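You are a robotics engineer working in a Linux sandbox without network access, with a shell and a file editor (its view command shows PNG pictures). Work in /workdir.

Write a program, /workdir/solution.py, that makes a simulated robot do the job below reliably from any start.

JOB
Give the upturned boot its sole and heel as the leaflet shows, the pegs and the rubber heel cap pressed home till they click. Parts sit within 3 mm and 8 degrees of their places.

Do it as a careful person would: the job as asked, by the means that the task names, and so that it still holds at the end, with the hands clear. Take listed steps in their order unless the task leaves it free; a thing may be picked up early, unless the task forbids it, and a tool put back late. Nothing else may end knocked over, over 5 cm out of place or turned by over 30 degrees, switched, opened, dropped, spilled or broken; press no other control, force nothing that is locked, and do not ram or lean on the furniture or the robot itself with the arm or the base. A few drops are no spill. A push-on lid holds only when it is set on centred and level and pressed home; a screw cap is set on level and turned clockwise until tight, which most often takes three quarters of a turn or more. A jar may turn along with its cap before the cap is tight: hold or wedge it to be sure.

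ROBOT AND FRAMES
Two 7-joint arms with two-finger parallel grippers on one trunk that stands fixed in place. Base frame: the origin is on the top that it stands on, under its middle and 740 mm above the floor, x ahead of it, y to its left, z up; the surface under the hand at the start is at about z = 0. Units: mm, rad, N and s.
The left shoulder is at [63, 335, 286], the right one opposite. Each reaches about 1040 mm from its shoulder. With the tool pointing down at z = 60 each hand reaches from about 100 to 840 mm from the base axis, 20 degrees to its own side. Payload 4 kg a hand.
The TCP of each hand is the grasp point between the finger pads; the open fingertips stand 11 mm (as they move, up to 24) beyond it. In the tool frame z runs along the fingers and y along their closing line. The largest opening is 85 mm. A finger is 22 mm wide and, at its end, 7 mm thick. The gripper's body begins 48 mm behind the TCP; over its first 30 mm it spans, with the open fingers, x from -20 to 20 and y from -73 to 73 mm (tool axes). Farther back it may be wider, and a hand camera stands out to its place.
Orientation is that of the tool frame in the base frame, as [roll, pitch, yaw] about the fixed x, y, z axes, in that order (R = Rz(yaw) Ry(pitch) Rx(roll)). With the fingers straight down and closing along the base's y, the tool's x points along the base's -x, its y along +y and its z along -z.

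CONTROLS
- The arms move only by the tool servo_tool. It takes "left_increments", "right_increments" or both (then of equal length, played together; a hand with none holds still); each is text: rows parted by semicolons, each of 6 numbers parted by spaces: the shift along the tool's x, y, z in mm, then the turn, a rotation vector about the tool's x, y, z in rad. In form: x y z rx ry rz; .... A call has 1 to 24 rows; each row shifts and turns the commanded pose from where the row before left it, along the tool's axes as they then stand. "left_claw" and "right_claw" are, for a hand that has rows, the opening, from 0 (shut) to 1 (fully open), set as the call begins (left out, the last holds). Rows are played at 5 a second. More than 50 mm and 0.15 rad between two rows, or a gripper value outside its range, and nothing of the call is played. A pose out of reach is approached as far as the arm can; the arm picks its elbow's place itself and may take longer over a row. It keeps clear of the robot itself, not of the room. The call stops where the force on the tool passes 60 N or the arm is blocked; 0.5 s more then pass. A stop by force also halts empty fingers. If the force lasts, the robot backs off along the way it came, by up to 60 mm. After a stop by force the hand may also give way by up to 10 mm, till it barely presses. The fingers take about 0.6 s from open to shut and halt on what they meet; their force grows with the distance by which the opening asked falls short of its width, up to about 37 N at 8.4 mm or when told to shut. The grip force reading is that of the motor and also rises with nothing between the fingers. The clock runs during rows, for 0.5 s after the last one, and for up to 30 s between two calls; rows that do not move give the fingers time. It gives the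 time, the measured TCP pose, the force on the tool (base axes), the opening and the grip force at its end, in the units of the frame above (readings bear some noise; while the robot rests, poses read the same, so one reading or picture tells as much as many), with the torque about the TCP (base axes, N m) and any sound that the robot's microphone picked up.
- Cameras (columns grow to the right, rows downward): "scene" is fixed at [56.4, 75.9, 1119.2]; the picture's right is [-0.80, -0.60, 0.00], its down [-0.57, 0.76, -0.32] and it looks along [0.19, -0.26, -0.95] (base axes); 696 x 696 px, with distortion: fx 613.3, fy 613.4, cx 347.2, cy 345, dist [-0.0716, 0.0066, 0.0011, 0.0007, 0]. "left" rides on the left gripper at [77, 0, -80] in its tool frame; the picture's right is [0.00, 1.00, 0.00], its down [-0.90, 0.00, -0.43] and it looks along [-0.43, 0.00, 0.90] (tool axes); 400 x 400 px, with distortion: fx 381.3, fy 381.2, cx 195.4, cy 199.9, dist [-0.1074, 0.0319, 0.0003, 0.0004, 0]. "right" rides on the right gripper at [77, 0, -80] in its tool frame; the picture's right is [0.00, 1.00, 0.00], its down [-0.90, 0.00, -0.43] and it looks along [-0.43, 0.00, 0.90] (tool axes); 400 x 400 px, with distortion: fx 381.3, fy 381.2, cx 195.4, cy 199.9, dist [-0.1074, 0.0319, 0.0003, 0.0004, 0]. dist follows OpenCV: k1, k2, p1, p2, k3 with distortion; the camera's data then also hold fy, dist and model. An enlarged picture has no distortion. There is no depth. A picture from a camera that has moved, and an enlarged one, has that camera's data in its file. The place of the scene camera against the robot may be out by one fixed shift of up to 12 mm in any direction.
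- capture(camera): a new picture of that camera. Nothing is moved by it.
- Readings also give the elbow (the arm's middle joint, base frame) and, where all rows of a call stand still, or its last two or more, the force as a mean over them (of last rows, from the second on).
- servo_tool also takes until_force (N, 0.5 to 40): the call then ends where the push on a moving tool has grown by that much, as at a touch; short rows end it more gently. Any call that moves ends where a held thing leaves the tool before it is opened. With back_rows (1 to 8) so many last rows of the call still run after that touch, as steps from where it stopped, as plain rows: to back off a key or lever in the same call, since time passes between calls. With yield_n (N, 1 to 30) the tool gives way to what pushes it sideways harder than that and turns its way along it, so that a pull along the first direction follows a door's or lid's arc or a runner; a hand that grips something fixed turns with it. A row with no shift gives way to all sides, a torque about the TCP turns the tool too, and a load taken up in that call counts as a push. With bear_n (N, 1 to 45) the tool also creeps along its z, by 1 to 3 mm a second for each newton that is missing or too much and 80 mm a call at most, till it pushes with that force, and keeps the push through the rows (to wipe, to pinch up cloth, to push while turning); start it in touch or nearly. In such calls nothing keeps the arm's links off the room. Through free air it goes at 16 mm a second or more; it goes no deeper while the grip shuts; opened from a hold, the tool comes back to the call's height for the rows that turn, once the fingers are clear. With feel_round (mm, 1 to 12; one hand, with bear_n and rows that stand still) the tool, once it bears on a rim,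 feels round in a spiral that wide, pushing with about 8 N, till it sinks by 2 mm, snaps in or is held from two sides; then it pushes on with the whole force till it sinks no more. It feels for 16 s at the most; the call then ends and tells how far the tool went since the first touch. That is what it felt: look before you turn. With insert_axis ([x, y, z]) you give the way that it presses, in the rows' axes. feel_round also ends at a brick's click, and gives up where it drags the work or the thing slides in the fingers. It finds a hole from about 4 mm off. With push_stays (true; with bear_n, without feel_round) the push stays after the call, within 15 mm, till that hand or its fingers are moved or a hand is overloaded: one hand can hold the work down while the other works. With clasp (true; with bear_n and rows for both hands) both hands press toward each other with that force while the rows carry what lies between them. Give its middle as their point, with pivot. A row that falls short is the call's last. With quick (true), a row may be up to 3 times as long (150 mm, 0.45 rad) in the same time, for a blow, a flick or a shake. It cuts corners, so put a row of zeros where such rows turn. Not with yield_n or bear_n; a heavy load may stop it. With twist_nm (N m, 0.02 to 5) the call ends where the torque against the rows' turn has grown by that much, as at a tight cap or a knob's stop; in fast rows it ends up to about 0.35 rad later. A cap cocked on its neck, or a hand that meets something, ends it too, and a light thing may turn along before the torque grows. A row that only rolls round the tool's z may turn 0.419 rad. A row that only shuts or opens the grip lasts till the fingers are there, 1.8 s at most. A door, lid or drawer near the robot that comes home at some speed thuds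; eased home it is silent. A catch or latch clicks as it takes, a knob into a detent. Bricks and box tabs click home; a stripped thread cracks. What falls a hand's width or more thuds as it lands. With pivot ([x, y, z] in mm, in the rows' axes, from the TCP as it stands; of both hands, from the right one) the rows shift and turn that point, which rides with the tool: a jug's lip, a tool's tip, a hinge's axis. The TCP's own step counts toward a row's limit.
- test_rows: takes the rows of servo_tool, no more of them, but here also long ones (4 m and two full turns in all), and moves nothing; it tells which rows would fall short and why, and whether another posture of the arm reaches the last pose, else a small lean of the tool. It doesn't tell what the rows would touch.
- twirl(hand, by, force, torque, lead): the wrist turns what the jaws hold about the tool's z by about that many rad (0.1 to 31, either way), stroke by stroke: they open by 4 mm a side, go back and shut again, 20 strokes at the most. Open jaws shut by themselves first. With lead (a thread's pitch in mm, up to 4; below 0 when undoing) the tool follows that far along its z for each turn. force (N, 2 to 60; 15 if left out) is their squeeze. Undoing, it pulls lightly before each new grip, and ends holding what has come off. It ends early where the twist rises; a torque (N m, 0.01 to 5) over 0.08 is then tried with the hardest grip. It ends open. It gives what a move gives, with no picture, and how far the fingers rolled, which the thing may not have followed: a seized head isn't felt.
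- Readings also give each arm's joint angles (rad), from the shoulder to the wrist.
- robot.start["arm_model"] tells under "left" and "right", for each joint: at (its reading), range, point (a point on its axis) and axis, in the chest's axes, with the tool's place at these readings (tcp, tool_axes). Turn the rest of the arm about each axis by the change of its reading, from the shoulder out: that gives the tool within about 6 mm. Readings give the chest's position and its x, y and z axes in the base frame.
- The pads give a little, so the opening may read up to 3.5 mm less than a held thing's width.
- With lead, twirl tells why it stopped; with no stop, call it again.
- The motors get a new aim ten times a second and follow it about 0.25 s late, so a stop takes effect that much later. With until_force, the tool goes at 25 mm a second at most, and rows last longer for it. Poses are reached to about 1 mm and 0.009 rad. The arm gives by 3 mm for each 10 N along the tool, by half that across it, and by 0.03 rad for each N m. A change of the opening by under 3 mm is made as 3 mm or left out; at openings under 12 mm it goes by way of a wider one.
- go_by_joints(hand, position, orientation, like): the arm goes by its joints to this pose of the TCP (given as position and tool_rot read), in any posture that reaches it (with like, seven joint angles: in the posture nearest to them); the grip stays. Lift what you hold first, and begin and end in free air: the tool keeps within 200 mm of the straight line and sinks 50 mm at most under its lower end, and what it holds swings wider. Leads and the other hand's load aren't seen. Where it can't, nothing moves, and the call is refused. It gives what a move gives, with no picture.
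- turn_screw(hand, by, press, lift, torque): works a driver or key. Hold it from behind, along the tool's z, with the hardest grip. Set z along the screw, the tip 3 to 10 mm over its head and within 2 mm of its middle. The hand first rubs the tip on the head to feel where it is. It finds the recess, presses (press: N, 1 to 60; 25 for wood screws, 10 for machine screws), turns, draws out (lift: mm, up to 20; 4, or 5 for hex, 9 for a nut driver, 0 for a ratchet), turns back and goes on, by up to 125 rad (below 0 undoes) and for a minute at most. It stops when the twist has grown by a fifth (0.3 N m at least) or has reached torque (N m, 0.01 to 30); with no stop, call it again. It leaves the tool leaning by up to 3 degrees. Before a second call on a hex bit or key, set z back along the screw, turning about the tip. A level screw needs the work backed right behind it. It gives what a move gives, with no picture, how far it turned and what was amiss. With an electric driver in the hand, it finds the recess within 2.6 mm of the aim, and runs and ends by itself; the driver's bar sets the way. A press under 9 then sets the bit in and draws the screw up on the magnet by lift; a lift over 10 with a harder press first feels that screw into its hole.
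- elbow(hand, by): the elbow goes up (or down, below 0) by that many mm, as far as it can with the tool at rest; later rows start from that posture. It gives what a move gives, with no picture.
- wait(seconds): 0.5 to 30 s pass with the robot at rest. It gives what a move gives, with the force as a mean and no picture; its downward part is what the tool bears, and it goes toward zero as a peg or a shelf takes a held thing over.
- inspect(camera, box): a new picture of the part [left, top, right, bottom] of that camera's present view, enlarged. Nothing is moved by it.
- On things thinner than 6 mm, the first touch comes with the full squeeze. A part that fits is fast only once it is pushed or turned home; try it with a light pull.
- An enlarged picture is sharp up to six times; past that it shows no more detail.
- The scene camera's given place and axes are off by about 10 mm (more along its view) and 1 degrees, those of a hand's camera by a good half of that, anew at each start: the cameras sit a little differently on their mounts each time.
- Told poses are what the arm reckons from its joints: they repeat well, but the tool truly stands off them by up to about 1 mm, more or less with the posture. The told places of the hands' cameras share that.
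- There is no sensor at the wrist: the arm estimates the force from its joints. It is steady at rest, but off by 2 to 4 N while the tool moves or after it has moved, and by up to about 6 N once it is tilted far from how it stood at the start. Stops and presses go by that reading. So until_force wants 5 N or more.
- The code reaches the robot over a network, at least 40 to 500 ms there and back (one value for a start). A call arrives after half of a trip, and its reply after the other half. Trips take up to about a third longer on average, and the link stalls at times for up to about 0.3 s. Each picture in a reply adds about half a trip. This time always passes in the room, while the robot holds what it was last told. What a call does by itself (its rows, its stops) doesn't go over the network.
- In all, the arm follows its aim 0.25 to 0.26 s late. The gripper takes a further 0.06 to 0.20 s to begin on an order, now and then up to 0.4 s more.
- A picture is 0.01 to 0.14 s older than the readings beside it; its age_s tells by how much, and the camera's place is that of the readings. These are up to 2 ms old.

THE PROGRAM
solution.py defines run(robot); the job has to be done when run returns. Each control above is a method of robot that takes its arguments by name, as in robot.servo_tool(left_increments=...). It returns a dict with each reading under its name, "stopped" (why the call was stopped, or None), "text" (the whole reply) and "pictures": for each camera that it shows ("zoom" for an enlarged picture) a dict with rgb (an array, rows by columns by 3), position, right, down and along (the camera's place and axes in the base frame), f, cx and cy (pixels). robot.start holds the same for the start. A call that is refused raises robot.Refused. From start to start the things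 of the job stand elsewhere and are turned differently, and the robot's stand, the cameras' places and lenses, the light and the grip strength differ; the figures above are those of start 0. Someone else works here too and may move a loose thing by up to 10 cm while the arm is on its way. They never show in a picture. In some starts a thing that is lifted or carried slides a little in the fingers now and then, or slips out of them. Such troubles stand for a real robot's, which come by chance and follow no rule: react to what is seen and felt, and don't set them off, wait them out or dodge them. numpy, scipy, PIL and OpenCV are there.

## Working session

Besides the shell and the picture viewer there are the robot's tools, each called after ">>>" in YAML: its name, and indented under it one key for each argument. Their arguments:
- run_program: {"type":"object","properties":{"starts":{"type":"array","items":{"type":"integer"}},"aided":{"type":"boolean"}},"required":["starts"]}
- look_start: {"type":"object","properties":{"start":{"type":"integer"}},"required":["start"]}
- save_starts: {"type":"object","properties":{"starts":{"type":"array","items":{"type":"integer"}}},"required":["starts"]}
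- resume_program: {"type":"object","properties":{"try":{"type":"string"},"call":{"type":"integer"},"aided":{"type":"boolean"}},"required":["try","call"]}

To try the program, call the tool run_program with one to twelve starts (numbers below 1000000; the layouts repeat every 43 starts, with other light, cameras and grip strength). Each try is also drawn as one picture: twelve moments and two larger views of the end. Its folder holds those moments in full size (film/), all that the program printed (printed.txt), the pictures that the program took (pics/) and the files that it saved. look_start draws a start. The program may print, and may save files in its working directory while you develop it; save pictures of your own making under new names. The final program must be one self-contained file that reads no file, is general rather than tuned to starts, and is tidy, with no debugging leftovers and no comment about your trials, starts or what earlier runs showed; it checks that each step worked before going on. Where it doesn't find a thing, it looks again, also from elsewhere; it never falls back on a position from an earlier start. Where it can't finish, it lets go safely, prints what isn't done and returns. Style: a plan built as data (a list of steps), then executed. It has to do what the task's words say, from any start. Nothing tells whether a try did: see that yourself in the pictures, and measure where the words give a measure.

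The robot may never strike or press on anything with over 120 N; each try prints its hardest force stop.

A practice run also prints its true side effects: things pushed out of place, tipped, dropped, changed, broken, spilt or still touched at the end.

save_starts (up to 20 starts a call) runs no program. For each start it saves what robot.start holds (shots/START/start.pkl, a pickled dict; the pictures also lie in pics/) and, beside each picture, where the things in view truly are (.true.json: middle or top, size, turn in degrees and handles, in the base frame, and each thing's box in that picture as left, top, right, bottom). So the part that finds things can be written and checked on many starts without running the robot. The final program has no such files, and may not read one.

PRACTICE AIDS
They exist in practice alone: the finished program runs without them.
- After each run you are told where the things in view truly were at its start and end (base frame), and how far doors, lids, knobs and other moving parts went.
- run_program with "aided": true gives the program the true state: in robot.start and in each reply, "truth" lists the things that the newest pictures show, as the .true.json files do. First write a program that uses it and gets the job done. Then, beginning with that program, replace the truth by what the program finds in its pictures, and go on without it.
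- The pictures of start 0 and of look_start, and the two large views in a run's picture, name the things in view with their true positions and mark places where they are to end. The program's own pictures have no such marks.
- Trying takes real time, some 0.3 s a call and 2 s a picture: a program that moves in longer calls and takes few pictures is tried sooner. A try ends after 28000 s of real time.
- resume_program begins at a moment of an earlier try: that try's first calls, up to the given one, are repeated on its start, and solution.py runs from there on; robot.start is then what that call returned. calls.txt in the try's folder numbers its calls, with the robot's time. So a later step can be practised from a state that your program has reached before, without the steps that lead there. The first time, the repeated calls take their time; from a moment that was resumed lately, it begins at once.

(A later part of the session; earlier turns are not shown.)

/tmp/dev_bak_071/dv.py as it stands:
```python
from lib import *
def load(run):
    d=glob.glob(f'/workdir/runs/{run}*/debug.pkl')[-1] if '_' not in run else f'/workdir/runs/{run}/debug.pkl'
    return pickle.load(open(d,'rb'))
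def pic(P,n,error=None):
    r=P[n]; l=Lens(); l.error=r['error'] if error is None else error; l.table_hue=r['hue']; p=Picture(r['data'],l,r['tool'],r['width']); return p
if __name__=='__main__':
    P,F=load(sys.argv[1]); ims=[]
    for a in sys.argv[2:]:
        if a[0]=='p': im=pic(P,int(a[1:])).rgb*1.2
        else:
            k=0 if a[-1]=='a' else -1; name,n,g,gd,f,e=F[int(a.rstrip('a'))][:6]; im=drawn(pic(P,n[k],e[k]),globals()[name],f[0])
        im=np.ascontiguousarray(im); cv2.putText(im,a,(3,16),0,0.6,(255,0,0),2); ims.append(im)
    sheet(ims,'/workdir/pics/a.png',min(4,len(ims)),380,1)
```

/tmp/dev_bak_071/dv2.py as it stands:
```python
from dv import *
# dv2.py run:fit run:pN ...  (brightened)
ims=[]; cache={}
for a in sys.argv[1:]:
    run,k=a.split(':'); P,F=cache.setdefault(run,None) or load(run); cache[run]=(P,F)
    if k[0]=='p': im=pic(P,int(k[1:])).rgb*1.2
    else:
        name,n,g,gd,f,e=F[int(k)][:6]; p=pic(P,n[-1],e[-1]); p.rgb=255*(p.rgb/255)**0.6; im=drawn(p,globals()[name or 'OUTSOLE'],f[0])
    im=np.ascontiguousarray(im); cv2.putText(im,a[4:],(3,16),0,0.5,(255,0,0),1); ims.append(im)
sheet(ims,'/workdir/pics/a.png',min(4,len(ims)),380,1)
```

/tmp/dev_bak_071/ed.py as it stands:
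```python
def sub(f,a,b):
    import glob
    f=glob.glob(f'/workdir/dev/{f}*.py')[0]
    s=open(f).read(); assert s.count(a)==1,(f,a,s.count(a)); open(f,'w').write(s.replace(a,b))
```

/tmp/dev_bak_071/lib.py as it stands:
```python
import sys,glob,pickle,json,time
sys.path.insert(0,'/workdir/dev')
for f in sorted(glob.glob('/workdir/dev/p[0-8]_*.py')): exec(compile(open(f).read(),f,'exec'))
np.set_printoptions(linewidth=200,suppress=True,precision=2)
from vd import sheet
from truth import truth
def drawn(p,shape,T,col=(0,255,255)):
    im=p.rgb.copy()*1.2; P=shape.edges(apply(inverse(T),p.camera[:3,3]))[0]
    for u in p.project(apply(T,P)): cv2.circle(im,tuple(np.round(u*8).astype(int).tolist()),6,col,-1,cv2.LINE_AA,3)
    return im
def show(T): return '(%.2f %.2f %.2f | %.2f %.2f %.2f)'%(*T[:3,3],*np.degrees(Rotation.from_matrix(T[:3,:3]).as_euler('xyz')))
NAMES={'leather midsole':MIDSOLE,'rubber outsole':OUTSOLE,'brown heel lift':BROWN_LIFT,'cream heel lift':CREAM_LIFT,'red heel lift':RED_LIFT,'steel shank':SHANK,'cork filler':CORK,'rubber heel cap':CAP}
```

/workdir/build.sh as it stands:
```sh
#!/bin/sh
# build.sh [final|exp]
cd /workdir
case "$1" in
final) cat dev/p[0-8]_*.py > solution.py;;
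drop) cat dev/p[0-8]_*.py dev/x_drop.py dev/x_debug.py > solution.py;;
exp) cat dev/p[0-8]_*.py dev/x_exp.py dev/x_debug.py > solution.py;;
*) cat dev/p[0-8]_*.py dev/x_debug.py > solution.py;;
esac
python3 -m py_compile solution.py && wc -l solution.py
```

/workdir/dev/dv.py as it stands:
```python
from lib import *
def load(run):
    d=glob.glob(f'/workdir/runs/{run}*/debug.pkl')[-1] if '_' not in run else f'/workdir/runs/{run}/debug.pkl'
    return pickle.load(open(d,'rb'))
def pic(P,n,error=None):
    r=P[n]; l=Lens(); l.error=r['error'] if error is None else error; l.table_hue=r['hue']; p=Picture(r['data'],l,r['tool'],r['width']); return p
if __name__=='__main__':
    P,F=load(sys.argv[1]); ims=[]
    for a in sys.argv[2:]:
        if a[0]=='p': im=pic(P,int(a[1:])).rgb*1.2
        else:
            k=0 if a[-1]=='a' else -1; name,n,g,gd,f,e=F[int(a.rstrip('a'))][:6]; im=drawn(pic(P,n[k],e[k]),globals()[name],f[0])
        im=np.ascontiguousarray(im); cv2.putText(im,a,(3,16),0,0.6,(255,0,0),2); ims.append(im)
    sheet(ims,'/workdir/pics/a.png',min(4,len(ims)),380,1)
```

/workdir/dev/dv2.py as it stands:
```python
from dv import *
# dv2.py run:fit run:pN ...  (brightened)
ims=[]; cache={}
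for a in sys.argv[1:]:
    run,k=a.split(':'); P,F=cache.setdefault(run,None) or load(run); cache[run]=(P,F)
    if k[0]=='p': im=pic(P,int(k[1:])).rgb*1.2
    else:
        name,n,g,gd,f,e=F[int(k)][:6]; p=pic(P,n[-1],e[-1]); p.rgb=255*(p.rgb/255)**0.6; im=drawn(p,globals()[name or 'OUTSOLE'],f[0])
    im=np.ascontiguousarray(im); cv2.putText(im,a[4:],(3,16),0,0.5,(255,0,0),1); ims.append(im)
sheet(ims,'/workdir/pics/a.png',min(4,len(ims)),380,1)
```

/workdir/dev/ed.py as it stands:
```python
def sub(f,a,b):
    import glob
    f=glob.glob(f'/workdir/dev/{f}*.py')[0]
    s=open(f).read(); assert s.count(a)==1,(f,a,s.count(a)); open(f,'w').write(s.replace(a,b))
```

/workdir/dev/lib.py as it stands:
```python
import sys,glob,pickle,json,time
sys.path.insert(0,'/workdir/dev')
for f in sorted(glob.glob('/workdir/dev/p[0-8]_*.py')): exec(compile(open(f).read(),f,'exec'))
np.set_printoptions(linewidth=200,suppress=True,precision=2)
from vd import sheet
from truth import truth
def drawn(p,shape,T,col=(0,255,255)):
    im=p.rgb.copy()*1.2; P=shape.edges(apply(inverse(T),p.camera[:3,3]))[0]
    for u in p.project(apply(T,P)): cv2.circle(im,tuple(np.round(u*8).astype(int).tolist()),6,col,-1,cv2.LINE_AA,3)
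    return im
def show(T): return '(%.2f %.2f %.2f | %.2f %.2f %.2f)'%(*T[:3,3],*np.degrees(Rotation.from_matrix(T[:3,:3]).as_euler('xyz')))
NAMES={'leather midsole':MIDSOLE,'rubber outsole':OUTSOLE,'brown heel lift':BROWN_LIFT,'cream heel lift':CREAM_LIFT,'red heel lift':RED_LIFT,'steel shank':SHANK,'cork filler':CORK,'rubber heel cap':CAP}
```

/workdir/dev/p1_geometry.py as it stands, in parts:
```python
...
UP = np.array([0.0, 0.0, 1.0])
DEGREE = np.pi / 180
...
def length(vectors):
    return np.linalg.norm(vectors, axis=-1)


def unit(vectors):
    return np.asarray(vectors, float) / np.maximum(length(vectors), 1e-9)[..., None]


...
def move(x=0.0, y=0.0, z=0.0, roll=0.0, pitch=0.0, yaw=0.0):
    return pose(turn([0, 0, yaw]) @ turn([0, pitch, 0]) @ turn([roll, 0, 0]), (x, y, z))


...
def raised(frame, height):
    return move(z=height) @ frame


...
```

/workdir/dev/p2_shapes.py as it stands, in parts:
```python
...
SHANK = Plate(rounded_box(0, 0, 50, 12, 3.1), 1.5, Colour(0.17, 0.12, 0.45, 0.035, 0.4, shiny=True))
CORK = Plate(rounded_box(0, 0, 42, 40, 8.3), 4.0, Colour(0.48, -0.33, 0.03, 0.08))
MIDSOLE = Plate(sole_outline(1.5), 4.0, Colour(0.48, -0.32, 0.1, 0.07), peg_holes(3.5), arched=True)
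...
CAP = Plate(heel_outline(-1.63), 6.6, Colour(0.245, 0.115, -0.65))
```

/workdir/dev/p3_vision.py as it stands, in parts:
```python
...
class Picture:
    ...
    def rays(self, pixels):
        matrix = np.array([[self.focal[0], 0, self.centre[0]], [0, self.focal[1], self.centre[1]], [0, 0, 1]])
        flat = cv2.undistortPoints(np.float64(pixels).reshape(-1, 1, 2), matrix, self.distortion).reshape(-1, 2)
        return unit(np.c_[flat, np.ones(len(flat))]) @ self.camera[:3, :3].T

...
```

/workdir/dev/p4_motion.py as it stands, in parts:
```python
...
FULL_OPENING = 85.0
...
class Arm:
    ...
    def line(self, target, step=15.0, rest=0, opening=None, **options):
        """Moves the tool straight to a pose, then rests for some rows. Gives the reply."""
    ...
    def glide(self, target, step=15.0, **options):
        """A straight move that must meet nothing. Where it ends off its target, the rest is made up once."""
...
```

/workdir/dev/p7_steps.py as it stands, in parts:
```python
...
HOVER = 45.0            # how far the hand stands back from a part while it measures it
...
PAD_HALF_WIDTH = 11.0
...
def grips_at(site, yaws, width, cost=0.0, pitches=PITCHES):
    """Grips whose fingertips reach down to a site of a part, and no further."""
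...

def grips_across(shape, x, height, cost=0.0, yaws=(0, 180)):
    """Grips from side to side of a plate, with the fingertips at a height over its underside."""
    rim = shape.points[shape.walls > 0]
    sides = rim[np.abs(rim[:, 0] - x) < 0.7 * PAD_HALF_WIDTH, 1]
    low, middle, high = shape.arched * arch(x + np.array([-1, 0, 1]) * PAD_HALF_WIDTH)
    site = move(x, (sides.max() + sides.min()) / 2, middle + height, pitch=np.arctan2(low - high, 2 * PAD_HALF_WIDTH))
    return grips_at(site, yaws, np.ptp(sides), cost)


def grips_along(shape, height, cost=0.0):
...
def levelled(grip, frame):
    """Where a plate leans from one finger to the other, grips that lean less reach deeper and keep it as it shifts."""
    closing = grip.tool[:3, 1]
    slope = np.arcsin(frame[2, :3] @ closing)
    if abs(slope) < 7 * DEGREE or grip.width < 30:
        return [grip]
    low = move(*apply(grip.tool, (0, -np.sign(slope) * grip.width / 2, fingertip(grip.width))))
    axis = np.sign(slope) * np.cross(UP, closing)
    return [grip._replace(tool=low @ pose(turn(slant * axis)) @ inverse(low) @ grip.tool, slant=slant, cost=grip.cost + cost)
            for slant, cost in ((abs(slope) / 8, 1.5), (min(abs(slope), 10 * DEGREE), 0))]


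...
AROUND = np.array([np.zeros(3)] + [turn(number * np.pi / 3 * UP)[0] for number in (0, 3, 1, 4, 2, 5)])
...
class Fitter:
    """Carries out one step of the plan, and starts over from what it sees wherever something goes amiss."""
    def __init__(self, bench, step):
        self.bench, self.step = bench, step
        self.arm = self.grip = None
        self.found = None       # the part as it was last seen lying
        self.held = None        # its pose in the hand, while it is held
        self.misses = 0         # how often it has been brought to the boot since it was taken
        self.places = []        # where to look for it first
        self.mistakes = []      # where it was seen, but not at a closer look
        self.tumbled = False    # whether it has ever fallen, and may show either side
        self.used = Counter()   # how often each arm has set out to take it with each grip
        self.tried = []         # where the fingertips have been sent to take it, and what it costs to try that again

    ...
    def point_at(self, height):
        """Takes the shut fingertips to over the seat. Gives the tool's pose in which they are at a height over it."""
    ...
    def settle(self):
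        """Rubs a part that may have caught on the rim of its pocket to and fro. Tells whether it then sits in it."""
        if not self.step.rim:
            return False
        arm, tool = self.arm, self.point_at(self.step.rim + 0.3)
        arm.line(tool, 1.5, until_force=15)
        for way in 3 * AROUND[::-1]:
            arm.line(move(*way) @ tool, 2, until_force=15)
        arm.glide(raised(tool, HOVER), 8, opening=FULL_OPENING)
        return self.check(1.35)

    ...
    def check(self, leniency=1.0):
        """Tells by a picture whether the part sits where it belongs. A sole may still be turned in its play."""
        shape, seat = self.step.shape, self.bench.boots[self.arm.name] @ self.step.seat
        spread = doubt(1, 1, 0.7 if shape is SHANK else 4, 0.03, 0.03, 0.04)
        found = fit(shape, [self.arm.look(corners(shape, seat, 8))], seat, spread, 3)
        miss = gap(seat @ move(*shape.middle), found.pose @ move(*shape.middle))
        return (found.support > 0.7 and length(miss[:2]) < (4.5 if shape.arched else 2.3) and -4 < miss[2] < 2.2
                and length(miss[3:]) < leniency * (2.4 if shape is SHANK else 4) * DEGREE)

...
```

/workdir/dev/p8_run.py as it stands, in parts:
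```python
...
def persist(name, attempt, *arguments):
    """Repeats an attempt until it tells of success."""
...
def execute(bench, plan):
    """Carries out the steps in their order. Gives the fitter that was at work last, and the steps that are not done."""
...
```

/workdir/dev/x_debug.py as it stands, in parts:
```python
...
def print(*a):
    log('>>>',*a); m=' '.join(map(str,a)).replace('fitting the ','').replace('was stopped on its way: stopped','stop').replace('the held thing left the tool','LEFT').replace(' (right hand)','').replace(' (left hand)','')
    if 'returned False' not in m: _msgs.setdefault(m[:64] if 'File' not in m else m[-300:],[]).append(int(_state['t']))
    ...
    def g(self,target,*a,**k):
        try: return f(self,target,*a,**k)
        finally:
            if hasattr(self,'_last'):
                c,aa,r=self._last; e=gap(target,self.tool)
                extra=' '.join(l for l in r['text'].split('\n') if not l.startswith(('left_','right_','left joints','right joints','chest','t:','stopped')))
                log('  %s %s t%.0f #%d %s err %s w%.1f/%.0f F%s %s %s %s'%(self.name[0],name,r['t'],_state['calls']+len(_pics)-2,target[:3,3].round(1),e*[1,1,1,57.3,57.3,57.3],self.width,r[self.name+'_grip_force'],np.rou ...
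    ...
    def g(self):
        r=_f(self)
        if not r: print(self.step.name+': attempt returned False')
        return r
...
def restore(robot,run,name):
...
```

```bash
cd /workdir && cut -c1-200 runs/077_start135/log.txt | head -150 | grep -vE "^\s+route" | sed -E 's/ +/ /g' | head -130
```

```text
STEP steel shank call 8
 fit0 SHANK p[8] (318.01 8.03 141.76 | -0.02 -6.03 -89.68) sup 1.00 moved [-0.1 -0.31 -0.04 -0. 3.75 0.13]
>>> check False
 r reach t326 #10 [318.3 13.1 217.1] err [-0.12 -0.2 0.21 -0.21 -0.26 -0.24] w20.8/0 F[ 0. -2. 1.] 
 r line t328 #11 [318.3 13.1 186.1] err [-0.28 0.31 -0.16 -0.21 -0.26 -0.24] w0.0/30 F[ 0. -0. -0.] {'opening': 0.0} 
 r line t331 #12 [318.3 13.1 172.1] err [-0.44 0.41 -1.66 -0.21 -0.14 -0.24] w0.0/28 F[ 1. -1. 2.] {'until_force': 15.0} 
 r line t333 #13 [319.8 15.7 172.1] err [-1.22 -0.57 -1.42 -0.21 -0.26 -0.24] w0.0/28 F[-0. -2. 4.] {'until_force': 15.0} 
 r line t334 #14 [316.8 10.5 172.1] err [ 1.52 0.88 -2.09 -0.42 0.26 -0.13] w0.0/28 F[0. 1. 3.] {'until_force': 15.0} 
 r line t336 #15 [316.8 15.7 172.1] err [-1.51 0.83 -1.47 0.1 0.09 -0.13] w0.0/28 F[-0. -2. 4.] {'until_force': 15.0} 
 r line t337 #16 [319.8 10.5 172.1] err [ 0.62 -0.01 -1.94 0.08 0.49 -0.24] w0.0/28 F[-2. 1. 3.] {'until_force': 15.0} 
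 r line t338 #17 [315.3 13.1 172.1] err [-0.71 1.82 -1.61 -0.07 0.26 -0.07] w0.0/28 F[ 2. -2. 4.] {'until_force': 15.0} 
 r line t340 #18 [321.3 13.1 172.1] err [-0.65 -0.78 -1.62 0.26 0.26 -0.24] w0.0/30 F[-2. -0. 5.] {'until_force': 15.0} 
 r line t341 #19 [318.3 13.1 172.1] err [-0.66 2.32 -1.41 -0.11 0.26 -0.02] w0.0/27 F[ 2. -0. 4.] {'until_force': 15.0} 
 r line t343 #20 [318.3 13.1 217.1] err [-1.21 0.02 0.4 -0.11 0.03 0.04] w84.8/0 F[-0. -0. 0.] {'opening': 85.0} 
 fit1 SHANK p[9] (318.30 9.42 141.05 | -0.10 -5.28 -89.91) sup 1.00 moved [-1.57 -0. -0.51 -0.11 4.49 -0.1 ]
>>> steel shank: settle False
>>> settled False
STEP cork filler call 21
 r reach t349 #22 [ 330.3 -274.5 137.1] err [-0.64 -0.46 0.33 -0.17 -0. -0.1 ] w84.8/0 F[ 1. -0. 0.] 
 fit2 CORK p[10] (341.78 -250.42 16.74 | 0.01 -0.03 91.92) sup 1.00 moved [ 0.07 0.49 -0.26 0.01 -0.03 1.92]
 fit3 CORK p[11] (341.79 -250.42 16.59 | -0.11 0.06 91.74) sup 1.00 moved [ 0.01 -0. -0.15 -0.12 0.09 -0.18]
 grip right (0.00 0.00 23.65 | 180.00 0.00 -90.00) pitch 0 cost 0.0 side 1 cpu 0.0
 r reach t357 #25 [ 341.7 -250.4 85.2] err [-0.36 0.14 -0.16 -0.15 -0.11 -0.04] w84.8/0 F[ 2. -2. 1.] 
 r line t360 #26 [ 341.7 -250.4 85.2] err [-0.46 0.14 -0.06 -0.15 -0.11 -0.04] w50.8/0 F[ 2. -1. 0.] {'opening': 51.0} 
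 fit4 CORK p[11, 12] (341.83 -250.43 16.86 | -0.14 -0.07 91.75) sup 1.00 moved [-0.02 -0.03 0.27 -0.02 -0.13 0.01]
 r line t362 #28 [ 341.7 -250.5 64.5] err [-0.12 0.2 0.72 0.14 -0.02 -0.14] w50.8/0 F[ 0. -1. 0.] {'until_force': 15.0} 
 r line t364 #29 [ 341.8 -250.5 40.5] err [ 0.03 0.14 -0.18 0.14 0.09 -0.14] w50.8/0 F[ 0. -1. 1.] {'until_force': 8.0} 
 r line t366 #30 [ 341.8 -250.5 40.5] err [ 0.12 0.14 -0.08 0.14 0.09 -0.14] w42.0/38 F[ 1. -1. 1.] {'opening': 22.0} 
 r line t368 #31 [ 341.8 -250.5 85.5] err [-0.68 0.32 0.11 0.14 -0.02 -0.14] w42.0/37 F[ 0. -1. 0.] 
 fit5 CORK p[13] (341.22 -251.03 61.92 | -0.26 0.22 91.81) sup 1.00 moved [-0.31 0.55 0.1 -0.17 0.34 0.15]
 r reach t374 #34 [321.8 -42.5 196. ] err [-0.78 -0.18 0.87 0.07 0.03 -0.36] w42.0/38 F[ 1. -0. 1.] 
 fit6 CORK p[14] (321.65 -42.70 172.46 | 0.18 -0.21 90.47) sup 1.00 moved [ 0.01 -0.02 -0.08 0.2 -0.04 0. ]
 r line t376 #36 [321.1 -42.1 179.1] err [-0.07 0.17 0.42 0.33 -0.18 -0.16] w42.0/38 F[ 0. -1. 1.] {'until_force': 8.0} 
 r line t377 #37 [321.1 -42.1 175.6] err [-0.07 0.06 -0.05 0.33 -0.18 -0.16] w42.0/38 F[ 0. -1. 1.] {'until_force': 8.0} 
 r line t379 #38 [321.1 -42.1 175.6] err [ 0.03 0.06 -0.15 0.33 -0.18 -0.16] w50.8/0 F[ 0. -1. 1.] {'opening': 51.0} 
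 r line t381 #39 [321.1 -42.1 220.6] err [-0.36 -0.14 -0.15 0.04 -0.06 -0.17] w50.8/0 F[ 1. 0. -1.] 
 fit7 CORK p[15] (321.12 -42.43 148.16 | 0.29 -0.02 -89.08) sup 1.00 moved [-0.2 -0.69 -0.33 0.29 -0.02 0.73]
STEP leather midsole call 40
 l reach t385 #41 [263.8 384.7 202.3] err [-1. -0.16 0.08 0.09 0.4 0.11] w14.7/0 F[-0. 1. -0.] 
 l line t387 #42 [263.8 384.7 202.3] err [ 0.37 0.51 0.28 0.32 -0. -0. ] w85.3/0 F[-1. 0. 0.] {'opening': 85.0} 
 fit8 MIDSOLE p[16] (296.58 369.64 20.04 | 6.84 8.69 -176.90) sup 1.00 moved [-0.78 -0.27 6.83 6.59 8.87 2.58]
 fit9 MIDSOLE p[17] (296.75 369.75 20.77 | 6.83 8.82 -176.88) sup 1.00 moved [-0.26 -0.02 0.53 -0. 0.13 0. ]
 grip left (15.04 0.02 22.13 | 180.00 20.00 180.00) pitch -20 cost 0.0 side 1 cpu 0.2
 r reach t392 #45 [ 460. -330.3 400. ] err [ 0.1 0.5 0.02 0.13 -0.32 -0.23] w50.8/0 F[ 0. -2. -1.] 
 l reach t394 #46 [286.9 376.9 84. ] err [ 0.29 0.02 0.39 -0.23 0.06 -0.16] w85.3/0 F[1. 3. 2.] 
 l line t396 #47 [286.9 376.9 84. ] err [-0.06 -0.15 0.13 -0.12 0.06 -0.16] w59.2/0 F[1. 2. 2.] {'opening': 59.0} 
 fit10 MIDSOLE p[17, 18] (296.28 369.96 20.99 | 6.68 8.82 -176.89) sup 1.00 moved [ 0.41 -0.19 0.3 -0.15 0. -0.01]
 l line t399 #49 [282.5 374.4 63.8] err [ 0.11 -0.13 -0.66 -0.27 0.06 -0.12] w59.2/0 F[1. 2. 2.] {'until_force': 15.0} 
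 l line t401 #50 [277.9 371.5 40.4] err [-0.49 0.08 0.31 -0.38 0. -0.13] w59.2/0 F[-0. 1. 2.] {'until_force': 8.0} 
 l line t403 #51 [277.9 371.5 40.4] err [-0.18 0.14 -0.15 0.07 0.29 -0.15] w30.0/0 F[-0. 1. 2.] {'opening': 30.0} 
 l line t405 #52 [277.9 371.5 40.4] err [-0.26 0.12 -0.04 0.07 0.29 -0.15] w59.2/0 F[-0. 1. 2.] {'opening': 59.0} 
 l line t406 #53 [282.5 374.4 63.8] err [-0.75 0.23 -0.35 0.07 0.29 -0.15] w59.2/0 F[0. 1. 1.] 
>>> leather midsole: the fingers did not close on it
 l line t409 #54 [282.5 374.4 98.8] err [ 0.03 0.45 -0.47 0.07 0.41 -0.14] w59.2/0 F[-2. 2. 1.] {'until_force': 15.0} 
 l reach t411 #55 [264.7 372.5 210. ] err [-0.69 0.41 0.17 -0.09 0.23 0.16] w59.2/0 F[-0. 2. 2.] 
 l line t413 #56 [264.7 372.5 210. ] err [-0.38 0.31 0.17 -0.21 0.11 0.16] w85.3/0 F[-0. 2. 2.] {'opening': 85.0} 
 fit11 MIDSOLE p[19] (295.68 383.39 10.14 | 0.13 5.46 -175.29) sup 1.00 moved [ 1.25 -2.11 -5.94 0.19 5.46 -1.3 ]
 fit12 MIDSOLE p[20] (295.86 383.41 10.73 | 0.13 5.57 -175.28) sup 1.00 moved [-0.22 0.01 0.41 0. 0.11 0.01]
 grip left (80.17 -0.53 27.29 | 180.00 29.77 180.00) pitch -20 cost 4.0 side 1 cpu 0.2
 l reach t417 #59 [232. 378.8 71.1] err [-0.7 0.37 0.04 -0.04 0.02 0.06] w85.3/0 F[-0. 1. 1.] 
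 l line t419 #60 [232. 378.8 71.1] err [-0.04 0.13 -0.25 -0.04 0.13 0.06] w69.9/0 F[0. 1. 1.] {'opening': 70.0} 
 fit13 MIDSOLE p[20, 21] (295.57 383.61 11.28 | -0.01 5.62 -175.31) sup 1.00 moved [ 0.24 -0.23 0.5 -0.14 0.05 -0.03]
 l line t421 #62 [223.1 378.2 52.5] err [-0.49 -0.06 0.2 -0.17 -0.14 0.1 ] w69.9/0 F[-0. 1. 2.] {'until_force': 15.0} 
 l line t424 #63 [213.3 377.4 30.6] err [ 0.07 0.23 -7.07 -0.29 0.03 0.1 ] w70.3/1 F[1. 0. 5.] {'until_force': 8.0} stopped in row 8 (left hand): the force on the tool changed by as much as was a
>>> leather midsole: the fingers met something on their way down
 l line t426 #64 [216.2 377.6 72. ] err [ 0.27 0.12 0.68 -0.17 0.03 0.1 ] w69.9/0 F[-2. 0. 1.] {'until_force': 15.0} 
 l reach t429 #65 [263.7 385.8 204.2] err [-0.11 -0.27 0.16 -0.32 -0.11 -0.23] w69.9/0 F[1. 1. 2.] 
 l line t431 #66 [263.7 385.8 204.2] err [ 0.05 0.24 -0.04 0.21 0.11 -0.23] w85.3/0 F[0. 1. 2.] {'opening': 85.0} 
 fit14 MIDSOLE p[22] (295.37 383.18 10.09 | 0.39 5.43 -175.30) sup 1.00 moved [ 1.09 -1.13 -0.44 0.45 5.43 -1.32]
 fit15 MIDSOLE p[23] (295.56 383.24 10.79 | 0.14 5.59 -175.29) sup 1.00 moved [-0.23 0.03 0.45 -0.25 0.16 0.01]
 grip left (5.57 -0.16 21.73 | 180.00 10.00 180.00) pitch -10 cost 1.5 side 1 cpu 0.3
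 l reach t435 #69 [291.3 383.2 76.7] err [ 0.23 -0.37 0.53 0.04 -0.11 -0.12] w85.3/0 F[-0. 0. 1.] 
 l line t437 #70 [291.3 383.2 76.7] err [ 0.21 -0.37 0.33 0.04 -0.11 -0.12] w56.1/0 F[-0. 0. 1.] {'opening': 56.1} 
 fit16 MIDSOLE p[23, 24] (295.60 383.12 11.03 | 0.13 5.64 -175.29) sup 1.00 moved [-0.05 0.12 0.17 -0.01 0.05 -0. ]
 l line t439 #72 [289.7 382.9 56. ] err [-0.21 -0.51 -0.15 0.03 -0.16 -0.12] w56.1/0 F[-0. 1. 1.] {'until_force': 15.0} 
 l line t442 #73 [287.9 382.7 32.1] err [-0.41 0.07 0.34 0.03 -0.16 -0.12] w56.1/0 F[0. 1. 3.] {'until_force': 8.0} 
 l line t444 #74 [287.9 382.7 32.1] err [ 1.08 -0.17 -4.19 -0.1 0.35 -0.29] w27.3/0 F[-0. 1. 3.] {'opening': 27.1} stopped in row 4 (left hand): the held thing left the tool; the commanded pose 
 l line t446 #75 [289.3 383. 36.2] err [ 0.11 0.01 0.09 0.01 -0.12 0.11] w56.1/0 F[-1. 0. 2.] {'opening': 56.1} 
 l line t447 #76 [291. 383.2 60.1] err [ 0.13 -0.06 -0.17 0.01 -0. 0.11] w56.1/0 F[-1. 0. 1.] 
>>> leather midsole: the fingers did not close on it
 l line t449 #77 [291. 383.2 95.1] err [ 0.15 -0.25 -0.17 0.01 -0. 0.11] w56.1/0 F[0. 0. 3.] {'until_force': 15.0} 
 l reach t451 #78 [262.7 386.2 204.5] err [-0.08 0.35 0.14 -0.02 0.11 0.06] w56.1/0 F[-0. 0. 0.] 
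 l line t453 #79 [262.7 386.2 204.5] err [ 0.13 0.27 0.24 -0.02 0.11 0.06] w85.3/0 F[-0. -0. 0.] {'opening': 85.0} 
 fit17 MIDSOLE p[25] (295.28 391.17 10.05 | 0.26 5.43 -170.03) sup 1.00 moved [ 1.41 -2.18 -0.53 0.36 5.43 -2.04]
 fit18 MIDSOLE p[26] (295.38 391.19 10.46 | 0.20 5.50 -170.04) sup 1.00 moved [-0.13 0. 0.32 -0.06 0.06 -0.01]
>>> leather midsole: drag_out
 l line t458 #82 [262.7 386.2 204.5] err [ 0.13 0.27 0.34 -0.09 0.11 0.06] w0.0/30 F[-0. 0. 0.] {'opening': 0.0} 
 l reach t460 #83 [284.9 394. 88.1] err [ 0.13 -0.03 -0.08 0.05 0.23 0.03] w0.0/30 F[1. 1. 1.] 
 l line t462 #84 [276. 388.9 59.9] err [-0.49 0.04 0.05 0.05 0.12 0.03] w0.0/30 F[-0. 0. 3.] {'until_force': 15.0} 
 l line t466 #85 [271.6 386.3 33.8] err [-1.01 -0.17 -4.23 0.05 0.12 0.03] w0.0/28 F[ 0. -0. 2.] {'until_force': 8.0} stopped in row 14 (left hand): the force on the tool changed by as much as w
 l line t469 #86 [294.8 425.7 35.5] err [-1.46 0.64 -1.99 -0.1 0. -0.02] w0.0/28 F[-1. -1. 7.] {'until_force': 15.0} 
 l line t471 #87 [308.1 433.4 77.8] err [-0.1 0.67 -0.8 0.02 0.29 -0.02] w0.0/30 F[-1. 1. -0.] 
>>> leather midsole: no hand could take it where it lay
 l reach t473 #88 [277.9 444.8 204.3] err [ 0.23 0.1 -0.6 -0.02 0. -0.02] w0.0/30 F[-0. 2. 1.] 
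 l line t475 #89 [277.9 444.8 204.3] err [ 0.37 0.06 -0.3 -0.02 -0.11 -0.02] w84.8/0 F[-0. 1. 1.] {'opening': 85.0} 
 fit19 MIDSOLE p[27] (316.83 429.49 9.10 | 1.16 3.84 -167.39) sup 1.00 moved [1.12 0.85 0.96 1.14 3.84 0.57]
 fit20 MIDSOLE p[28] (316.91 429.58 9.65 | 1.14 3.94 -167.37) sup 1.00 moved [-0.11 -0.03 0.4 -0.03 0.11 0.01]
 grip left (14.66 0.02 21.23 | 180.00 10.00 180.00) pitch -10 cost 0.0 side 1 cpu 0.1
 l reach t479 #92 [305.6 428.3 74.6] err [-0.26 0.36 0.9 0.11 -0.13 -0.18] w84.8/0 F[ 1. -1. 2.] 
 l line t481 #93 [305.6 428.3 74.6] err [-0.51 -0.05 -0.39 0.16 -0.14 0.22] w58.8/0 F[ 1. -1. 1.] {'opening': 59.0} 
 fit21 MIDSOLE p[28, 29] (316.59 429.69 10.33 | 1.07 4.11 -167.36) sup 1.00 moved [ 0.27 -0.14 0.47 -0.07 0.16 0.01]
 l line t483 #95 [303.1 427.5 54.3] err [-0.23 0.34 0.15 0.09 -0.3 0.24] w58.8/0 F[-0. -2. 2.] {'until_force': 15.0} 
 l line t486 #96 [300.8 426.5 30.4] err [ 0.48 -0.27 -0.41 0.09 -0.3 0.24] w58.8/0 F[-1. 1. 2.] {'until_force': 8.0} 
 l line t488 #97 [300.8 426.5 30.4] err [ 0.2 -0.07 -1.68 0.05 0.22 -0.14] w30.0/1 F[-1. 1. 6.] {'opening': 30.0} 
 l line t490 #98 [300.8 426.5 30.4] err [ 0.2 -0.16 -1.99 -0.06 0.1 -0.09] w58.8/0 F[-1. -0. 1.] {'opening': 59.0} 
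 l line t492 #99 [303.1 427.5 54.3] err [-0.1 -0.24 0.12 -0.06 0.1 -0.09] w58.8/0 F[-1. 1. -0.] 
>>> leather midsole: the fingers did not close on it
 l line t494 #100 [303.1 427.5 89.3] err [ 0.11 -0.16 -0.7 -0.06 0.1 -0.09] w58.8/0 F[ 0. -0. 1.] {'until_force': 15.0} 
 l reach t496 #101 [284.3 428. 205.5] err [ 0.28 0.06 -0.04 0.21 -0. -0.03] w58.8/0 F[-0. -0. 3.] 
 l line t498 #102 [284.3 428. 205.5] err [ 0.37 0.08 0.16 0.09 -0.11 -0.03] w84.8/0 F[-0. -0. 3.] {'opening': 85.0} 
 fit22 MIDSOLE p[30] (311.74 446.42 4.71 | 10.60 2.21 -162.73) sup 1.00 moved [ 1.78 -3.02 -2.59 10.61 2.14 -0.93]
 fit23 MIDSOLE p[31] (311.88 446.46 5.50 | 10.68 2.38 -162.74) sup 1.00 moved [-0.14 0.07 0.55 0.08 0.16 -0.04]
 grip left (56.60 -0.70 21.16 | -178.65 9.77 -179.77) pitch 0 cost 5.5 side 1 cpu 0.1
 l reach t502 #105 [259.1 442.4 69.5] err [-0.09 0.3 0.11 0.19 0.01 -0.14] w84.8/0 F[-3. -0. 0.] 
 l line t504 #106 [259.1 442.4 69.5] err [ 0.26 0.13 -0.17 0.21 -0.07 -0.04] w64.9/0 F[-4. 0. 0.] {'opening': 64.6} 
 fit24 MIDSOLE p[31, 32] (311.94 446.53 6.11 | 10.95 2.47 -162.75) sup 1.00 moved [-0.08 -0.04 0.49 0.27 0.08 -0.03]
 l line t506 #108 [257.4 438.7 49.1] err [-0.29 0.51 0.11 0.18 0.19 -0.06] w64.9/0 F[-3. 1. 2.] {'until_force': 15.0} 
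 l line t510 #109 [255.7 434. 21.6] err [-0.1 0.29 -3.1 0.3 0.3 -0.04] w65.1/1 F[-2. 1. 4.] {'until_force': 8.0} stopped in row 14 (left hand): the force on the tool changed by as much as 
 l line t512 #110 [255.9 434.5 24.7] err [-0.23 0.47 -1.46 0.17 0.09 -0.19] w56.5/38 F[-1. 2. 6.] {'opening': 35.6} 
 l line t514 #111 [255.9 434.5 69.7] err [-0.23 0.45 1.19 -0.16 -0.04 -0.1 ] w56.5/37 F[-1. 0. -2.] 
 fit25 MIDSOLE p[33] (311.67 445.26 49.35 | 11.01 2.52 -162.73) sup 0.99 moved [ 0.19 0.6 0.28 -0.24 0.23 0.09]
 l reach t526 #114 [316.4 20.2 211.7] err [-0.41 0.28 0.09 0.17 -0.11 0.19] w56.5/37 F[1. 2. 0.] 
 fit26 MIDSOLE p[34] (318.54 75.42 189.26 | 0.31 -0.11 -90.09) sup 0.96 moved [-0.09 -0.22 0.05 0.37 0.18 -0.12]
 l line t528 #116 [316.2 20.5 194.7] err [ 0.62 0.11 0.04 -0.26 -0.11 0.31] w56.5/38 F[-1. 1. 0.] {'until_force': 10.0} 
 l line t530 #117 [316.2 20.5 184.7] err [-0.25 -0.31 -0.3 0.24 0.06 0.19] w56.5/37 F[-1. 1. 0.] {'until_force': 8.0} 
 fit27 MIDSOLE p[35] (317.47 76.08 162.96 | -0.14 0.05 -90.13) sup 0.96 moved [-0.07 -0.02 0.25 0.06 -0.03 -0.02]
 depth 6.4
 l line t534 #119 [316.3 20.4 167.4] err [-0.52 0.23 -1.21 -0.01 0.04 -0.25] w56.5/38 F[-1. -0. 3.] {'until_force': 8.0} 
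 l line t536 #120 [316.3 20.4 167.4] err [-0.38 0.26 -0.42 -0.01 0.04 -0.25] w65.9/0 F[-1. -1. 1.] {'opening': 65.5} 
 l line t538 #121 [316.3 20.4 212.4] err [-0.89 0.25 -0.44 -0.01 0.04 -0.25] w65.9/0 F[-1. 1. 2.] 
```

```bash
cd /workdir/dev && python3 dv2.py 077_start135:p9 077_start135:p16 077_start135:p18 077_start135:p19 077_start135:p24 077_start135:p27 077_start135:p29 077_start135:p30
```

```text
(no output)
```

View /workdir/pics/a.png

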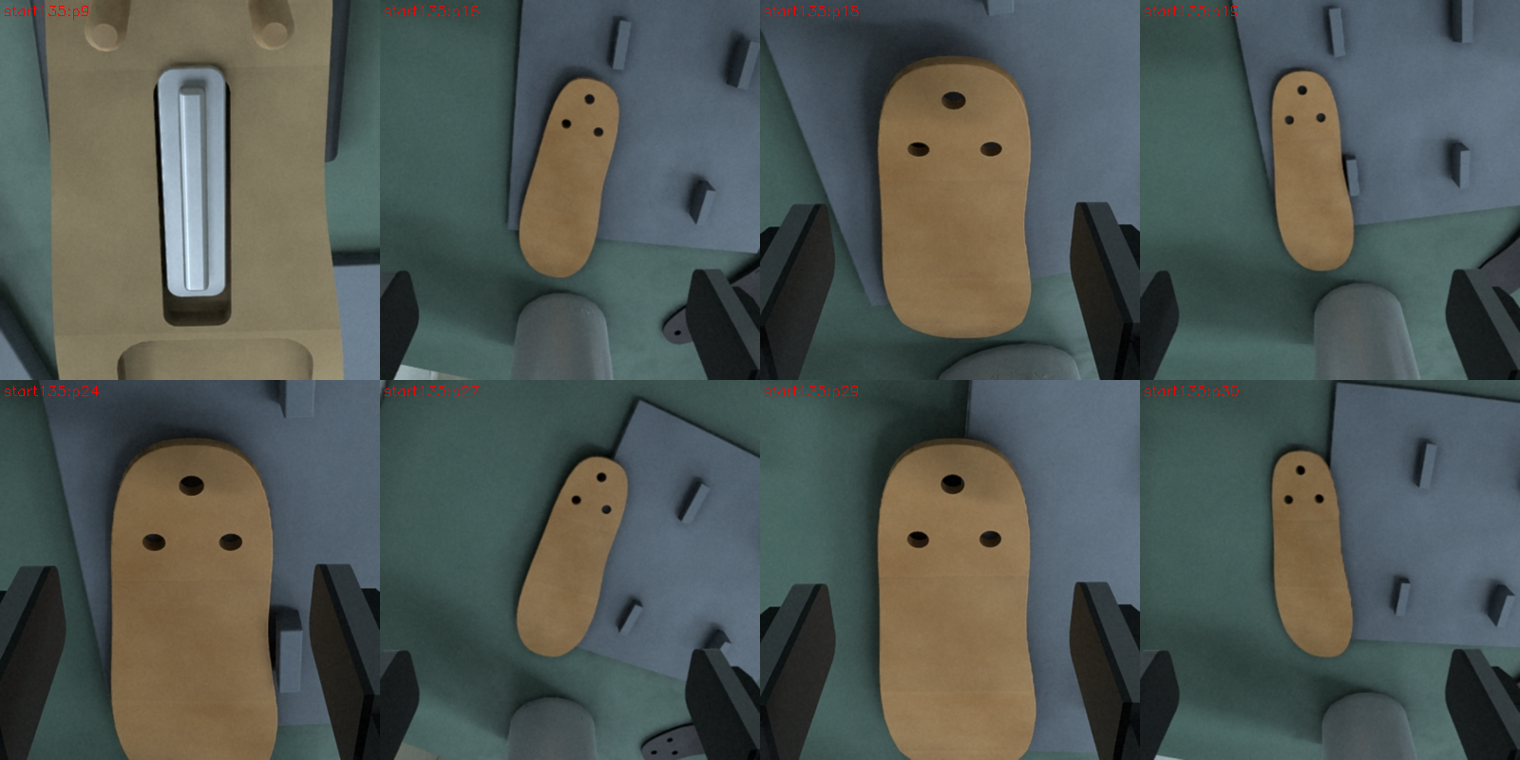

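```bash
cd /workdir/dev && cat > /tmp/e1.py <<'EOF'
from ed import *
sub('p7','''    """Grips from side to side of a plate, with the fingertips at a height over its underside."""
    rim = shape.points[shape.walls > 0]
    sides = rim[np.abs(rim[:, 0] - x) < 0.7 * PAD_HALF_WIDTH, 1]
''','''    """Grips from side to side of a plate, with the fingertips at a height over its underside.

    Fingertips that slope up toward where the plate widens tend to ride over it, which costs more.
    """
    rim = shape.points[shape.walls > 0]
    behind, sides, ahead = (rim[np.abs(rim[:, 0] - x - shift) < 0.7 * PAD_HALF_WIDTH, 1] for shift in (-5, 0, 5))
    taper = (np.ptp(ahead) - np.ptp(behind)) / 20
''')
sub('p7','''    return grips_at(site, yaws, np.ptp(sides), cost)
''','''    return [grip._replace(cost=cost + (grip.pitch and 8 * max(taper * np.cos(yaw * DEGREE) / np.tan(grip.pitch * DEGREE), 0)))
            for yaw in (0, 180) for grip in grips_at(site, [yaw], np.ptp(sides))]
''')
sub('p7','def grips_across(shape, x, height, cost=0.0, yaws=(0, 180)):','def grips_across(shape, x, height, cost=0.0):')
sub('p7','if abs(slope) < 7 * DEGREE or','if abs(slope) < 4 * DEGREE or')
sub('p7','''        """Rubs a part that may have caught on the rim of its pocket to and fro. Tells whether it then sits in it."""
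        if not self.step.rim:
            return False
        arm, tool = self.arm, self.point_at(self.step.rim + 0.3)
        arm.line(tool, 1.5, until_force=15)
        for way in 3 * AROUND[::-1]:
            arm.line(move(*way) @ tool, 2, until_force=15)
        arm.glide(raised(tool, HOVER), 8, opening=FULL_OPENING)
''','''        """Rubs a part that has caught on the rim of its pocket downhill. Tells whether it then sits in the pocket."""
        if not self.step.rim:
            return False
        arm, tool = self.arm, self.point_at(self.step.rim + 0.3)
        arm.line(tool, 1.5, until_force=15)
        arm.line(move(*8 * self.downhill) @ tool, 1, until_force=15)
        arm.glide(raised(tool, HOVER), 8, opening=FULL_OPENING)
''')
sub('p7','''        return (found.support > 0.7 and length(miss[:2])''','''        self.downhill = seat[:3, :3] @ unit(np.cross(miss[3:], UP) + 1e-9)
        return (found.support > 0.7 and length(miss[:2])''')
sub('p7','''        self.tumbled = False ''','''        self.downhill = None    # the way in which it sloped against its seat when it was last checked
        self.tumbled = False ''')
EOF
PYTHONPATH=.:$PYTHONPATH python3 /tmp/e1.py; cd ..; ./build.sh exp; cd dev; cat > /tmp/t.py <<'EOF'
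from lib import *
for x in (5,14,24,42,60,82,112,135,148):
    print(x,[(g.pitch,round(g.tool[0,2],2),round(g.cost,1)) for g in grips_across(MIDSOLE,x,-1.5) if g.cost>0.3])
for s,x in ((SHANK,0),(SHANK,14),(CORK,0),(CAP,22)): print([(g.pitch,round(g.tool[0,2],2),round(g.cost,1)) for g in grips_across(s,x,-1.5) if g.cost>0.3])
EOF
PYTHONPATH=.:$PYTHONPATH python3 /tmp/t.py | sed 's/np.float64//g'
```

```text
2028 solution.py
5 [(10, (0.17), (9.8)), (20, (0.34), (4.8)), (32, (0.53), (2.8)), (45, (0.71), (1.7)), (60, (0.87), (1.0)), (-10, (0.17), (9.8)), (-20, (0.34), (4.8)), (-32, (0.53), (2.8))]
14 [(10, (0.17), (6.5)), (20, (0.34), (3.2)), (32, (0.53), (1.8)), (45, (0.71), (1.1)), (60, (0.87), (0.7)), (-10, (0.17), (6.5)), (-20, (0.34), (3.2)), (-32, (0.53), (1.8))]
24 [(10, (0.17), (3.6)), (20, (0.34), (1.8)), (32, (0.53), (1.0)), (45, (0.71), (0.6)), (60, (0.87), (0.4)), (-10, (0.17), (3.6)), (-20, (0.34), (1.8)), (-32, (0.53), (1.0))]
42 [(10, (0.28), (1.5)), (20, (0.44), (0.7)), (32, (0.62), (0.4)), (-10, (0.28), (1.5)), (-20, (0.44), (0.7)), (-32, (0.62), (0.4))]
60 [(10, (0.34), (3.9)), (20, (0.5), (1.9)), (32, (0.67), (1.1)), (45, (0.82), (0.7)), (60, (0.94), (0.4)), (-10, (0.34), (3.9)), (-20, (0.5), (1.9)), (-32, (0.67), (1.1))]
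82 [(10, (0.34), (5.4)), (20, (0.5), (2.6)), (32, (0.67), (1.5)), (45, (0.82), (1.0)), (60, (0.94), (0.5)), (-10, (0.34), (5.4)), (-20, (0.5), (2.6)), (-32, (0.67), (1.5))]
112 [(10, (0.17), (0.3)), (-10, (0.17), (0.3))]
135 [(-10, (-0.2), (4.7)), (-20, (-0.37), (2.3)), (-32, (-0.56), (1.3)), (10, (-0.2), (4.7)), (20, (-0.37), (2.3)), (32, (-0.56), (1.3)), (45, (-0.73), (0.8)), (60, (-0.88), (0.5))]
148 [(-10, (-0.28), (11.8)), (-20, (-0.44), (5.7)), (-32, (-0.62), (3.3)), (10, (-0.28), (11.8)), (20, (-0.44), (5.7)), (32, (-0.62), (3.3)), (45, (-0.78), (2.1)), (60, (-0.92), (1.2))]
[]
[]
[]
[(10, (0.17), (3.9)), (20, (0.34), (1.9)), (32, (0.53), (1.1)), (45, (0.71), (0.7)), (60, (0.87), (0.4)), (-10, (0.17), (3.9)), (-20, (0.34), (1.9)), (-32, (0.53), (1.1))]
```

>>> resume_program:
  try: "075_start135"
  call: 134

```text
start 135: the program ran to its end; ended at 426 s after 53 calls; force stops 0; side effects: none; picture: runs/078_start135/film.png
truly, at the start (base frame, mm): leather midsole middle [217.0, 366.0, 16.0], turned -177.0 degrees; rubber outsole middle [148.0, 162.0, 6.0], turned -38.0 degrees; brown heel lift middle [443.0, -330.0, 19.0], turned -88.0 degrees; cream heel lift middle [438.0, -161.0, 19.0], turned -88.0 degrees; red heel lift middle [441.0, -246.0, 19.0], turned -88.0 degrees; steel shank middle [339.0, -165.0, 19.0], turned -88.0 degrees; cork filler middle [341.0, -250.0, 19.0], turned -88.0 degrees; beech peg middle [202.0, -117.0, 21.0], turned -73.0 degrees; beech peg middle [214.0, -155.0, 21.0], turned -73.0 degrees; beech peg middle [226.0, -194.0, 21.0], turned -73.0 degrees; rubber heel cap middle [343.0, -334.0, 21.0], turned -88.0 degrees; leaflet middle [636.0, 45.0, 133.0], turned -94.0 degrees; heel board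 middle [386.0, -248.0, 9.0], turned -88.0 degrees
truly, at the end (base frame, mm): leather midsole middle [318.0, -4.0, 150.0], turned -90.0 degrees; rubber outsole middle [148.0, 162.0, 6.0], turned -38.0 degrees; brown heel lift middle [443.0, -330.0, 19.0], turned -88.0 degrees; cream heel lift middle [438.0, -161.0, 19.0], turned -88.0 degrees; red heel lift middle [441.0, -246.0, 19.0], turned -88.0 degrees; beech peg middle [305.0, 54.0, 152.0], turned -90.0 degrees; beech peg middle [329.0, 54.0, 152.0], turned -30.0 degrees; beech peg middle [317.0, 76.0, 152.0], turned -75.0 degrees; rubber heel cap middle [343.0, -334.0, 21.0], turned -88.0 degrees; peg block middle [215.0, -155.0, 8.0], turned -73.0 degrees; sole board middle [286.0, 307.0, 14.0], turned -82.0 degrees; leaflet middle [636.0, 45.0, 133.0], turned -94.0 degrees; heel board middle [386.0, -248.0, 9.0], turned -88.0 degrees
check False @324 | steel shank: settle True @335 | settled True @335
```

```bash
cd /workdir && cat > dev/x_exp.py <<'EOF'
def experiment(robot):
    if robot.start['t']<290:
        b,plan=restore(robot,'075_start136','steel shank')
        for a in b.arms.values(): a.aim=a.tool
        f=Fitter(b,plan[0]); f.arm=b.active=b.left; f.tumbled=True; f.places=[np.array([150,20,10.])]
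        persist('shank',plan[0].work,f)
    else:
        b,plan=restore(robot,'075_start130','rubber outsole')
        execute(b,plan[:1])
EOF
./build.sh exp; sed -n 114,120p runs/075_start136/calls.txt; grep STEP runs/075_start130/log.txt
```

```text
2030 solution.py
114 274.8 s inspect
115 276.9 s go_by_joints
116 278.8 s go_by_joints
117 280.6 s wait
118 282.1 s go_by_joints
119 283.5 s go_by_joints
120 285.7 s servo_tool
STEP peg 1 call 46
STEP peg 2 call 67
STEP peg 3 call 88
STEP steel shank call 110
STEP cork filler call 130
STEP leather midsole call 154
STEP rubber outsole call 185
```

>>> resume_program:
  try: "075_start136"
  call: 117

```text
start 136: the program ran to its end; ended at 1065 s after 280 calls; force stops 0; side effects: none; picture: runs/079_start136/film.png
truly, at the start (base frame, mm): leather midsole middle [187.0, 153.0, 9.0], turned -152.0 degrees; rubber outsole middle [-169.0, 74.0, 11.0], turned -152.0 degrees; brown heel lift middle [460.0, -108.0, 19.0], turned -42.0 degrees; cream heel lift middle [333.0, 4.0, 19.0], turned -42.0 degrees; red heel lift middle [397.0, -52.0, 19.0], turned -42.0 degrees; steel shank middle [268.0, -71.0, 19.0], turned -42.0 degrees; cork filler middle [332.0, -127.0, 19.0], turned -42.0 degrees; beech peg middle [72.0, -124.0, 21.0], turned -33.0 degrees; beech peg middle [106.0, -145.0, 21.0], turned -33.0 degrees; beech peg middle [139.0, -167.0, 21.0], turned -33.0 degrees; rubber heel cap middle [395.0, -184.0, 21.0], turned -42.0 degrees; leaflet middle [354.0, 272.0, 133.0], turned -45.0 degrees; heel board middle [362.0, -94.0, 9.0], turned -42.0 degrees; peg block middle [106.0, -145.0, 8.0], turned -33.0 degrees
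truly, at the end (base frame, mm): leather midsole middle [187.0, 153.0, 9.0], turned -152.0 degrees; rubber outsole middle [-169.0, 74.0, 11.0], turned -152.0 degrees; cream heel lift middle [335.0, 4.0, 19.0], turned -41.0 degrees; red heel lift middle [400.0, -52.0, 19.0], turned -41.0 degrees; steel shank middle [176.0, -245.0, 2.0], turned 110.0 degrees; cork filler middle [335.0, -128.0, 19.0], turned -41.0 degrees; beech peg middle [71.0, 77.0, 152.0], turned -135.0 degrees; beech peg middle [88.0, 94.0, 152.0], turned 54.0 degrees; beech peg middle [65.0, 101.0, 152.0], turned -30.0 degrees; rubber heel cap middle [398.0, -184.0, 21.0], turned -41.0 degrees; peg block middle [107.0, -145.0, 8.0], turned -32.0 degrees; heel board middle [364.0, -94.0, 9.0], turned -41.0 degrees
shank: it does not lie where it was seen @304x2 | steel shank: drag_out @309x3 | shank: no hand could take it where it lay @326x3 | refused @559x4 | shank: the left hand did not get where it was sent @564x2 | shank: it was not found @962 | shank: the fingers did not close on it @1020 | steel shank: set_down @1049 |  in run
    try: _run(robot)
         ~~~~^^^^^^^
  File "solution.py", line 1909, in experiment
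    persist('shank',plan[0].work,f)
    ~~~~~~~^^^^^^^^^^^^^^^^^^^^^^^^
  File "solution.py", line 1864, in persist
    raise Trouble(f"{name} did not succeed")
<run_path>.Trouble: shank did not succeed
 @1065
```

>>> resume_program:
  try: "075_start130"
  call: 185

```text
start 130: the program ran to its end; ended at 571 s after 101 calls; force stops 0; side effects: none; picture: runs/080_start130/film.png
truly, at the start (base frame, mm): leather midsole middle [169.0, 267.0, 5.0], turned 91.0 degrees; rubber outsole middle [159.0, 77.0, 12.0], turned -169.0 degrees; brown heel lift middle [436.0, -297.0, 19.0], turned -91.0 degrees; cream heel lift middle [438.0, -128.0, 19.0], turned -91.0 degrees; red heel lift middle [437.0, -213.0, 19.0], turned -91.0 degrees; steel shank middle [338.0, -128.0, 19.0], turned -91.0 degrees; cork filler middle [337.0, -213.0, 19.0], turned -91.0 degrees; beech peg middle [202.0, -35.0, 21.0], turned -76.0 degrees; beech peg middle [221.0, -113.0, 21.0], turned -76.0 degrees; rubber heel cap middle [336.0, -297.0, 21.0], turned -91.0 degrees; leaflet middle [559.0, 231.0, 133.0], turned -88.0 degrees; heel board middle [382.0, -213.0, 9.0], turned -91.0 degrees; peg block middle [212.0, -74.0, 8.0], turned -76.0 degrees
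truly, at the end (base frame, mm): leather midsole middle [268.0, 97.0, 152.0], turned -89.0 degrees; rubber outsole middle [267.0, 97.0, 156.0], turned -90.0 degrees; brown heel lift middle [436.0, -297.0, 19.0], turned -91.0 degrees; cream heel lift middle [438.0, -128.0, 19.0], turned -91.0 degrees; beech peg middle [255.0, 154.0, 152.0], turned -104.0 degrees; beech peg middle [279.0, 154.0, 152.0], turned -45.0 degrees; beech peg middle [267.0, 176.0, 152.0], turned -45.0 degrees; sole board middle [327.0, 367.0, 14.0], turned -90.0 degrees; peg block middle [211.0, -74.0, 8.0], turned -76.0 degrees; leaflet middle [559.0, 231.0, 133.0], turned -88.0 degrees; heel board middle [382.0, -213.0, 9.0], turned -91.0 degrees
rubber outsole: drag_out @382x3 | rubber outsole: no hand could take it where it lay @398x3 | rubber outsole: it yields, and has to be taken by its middle @463
```

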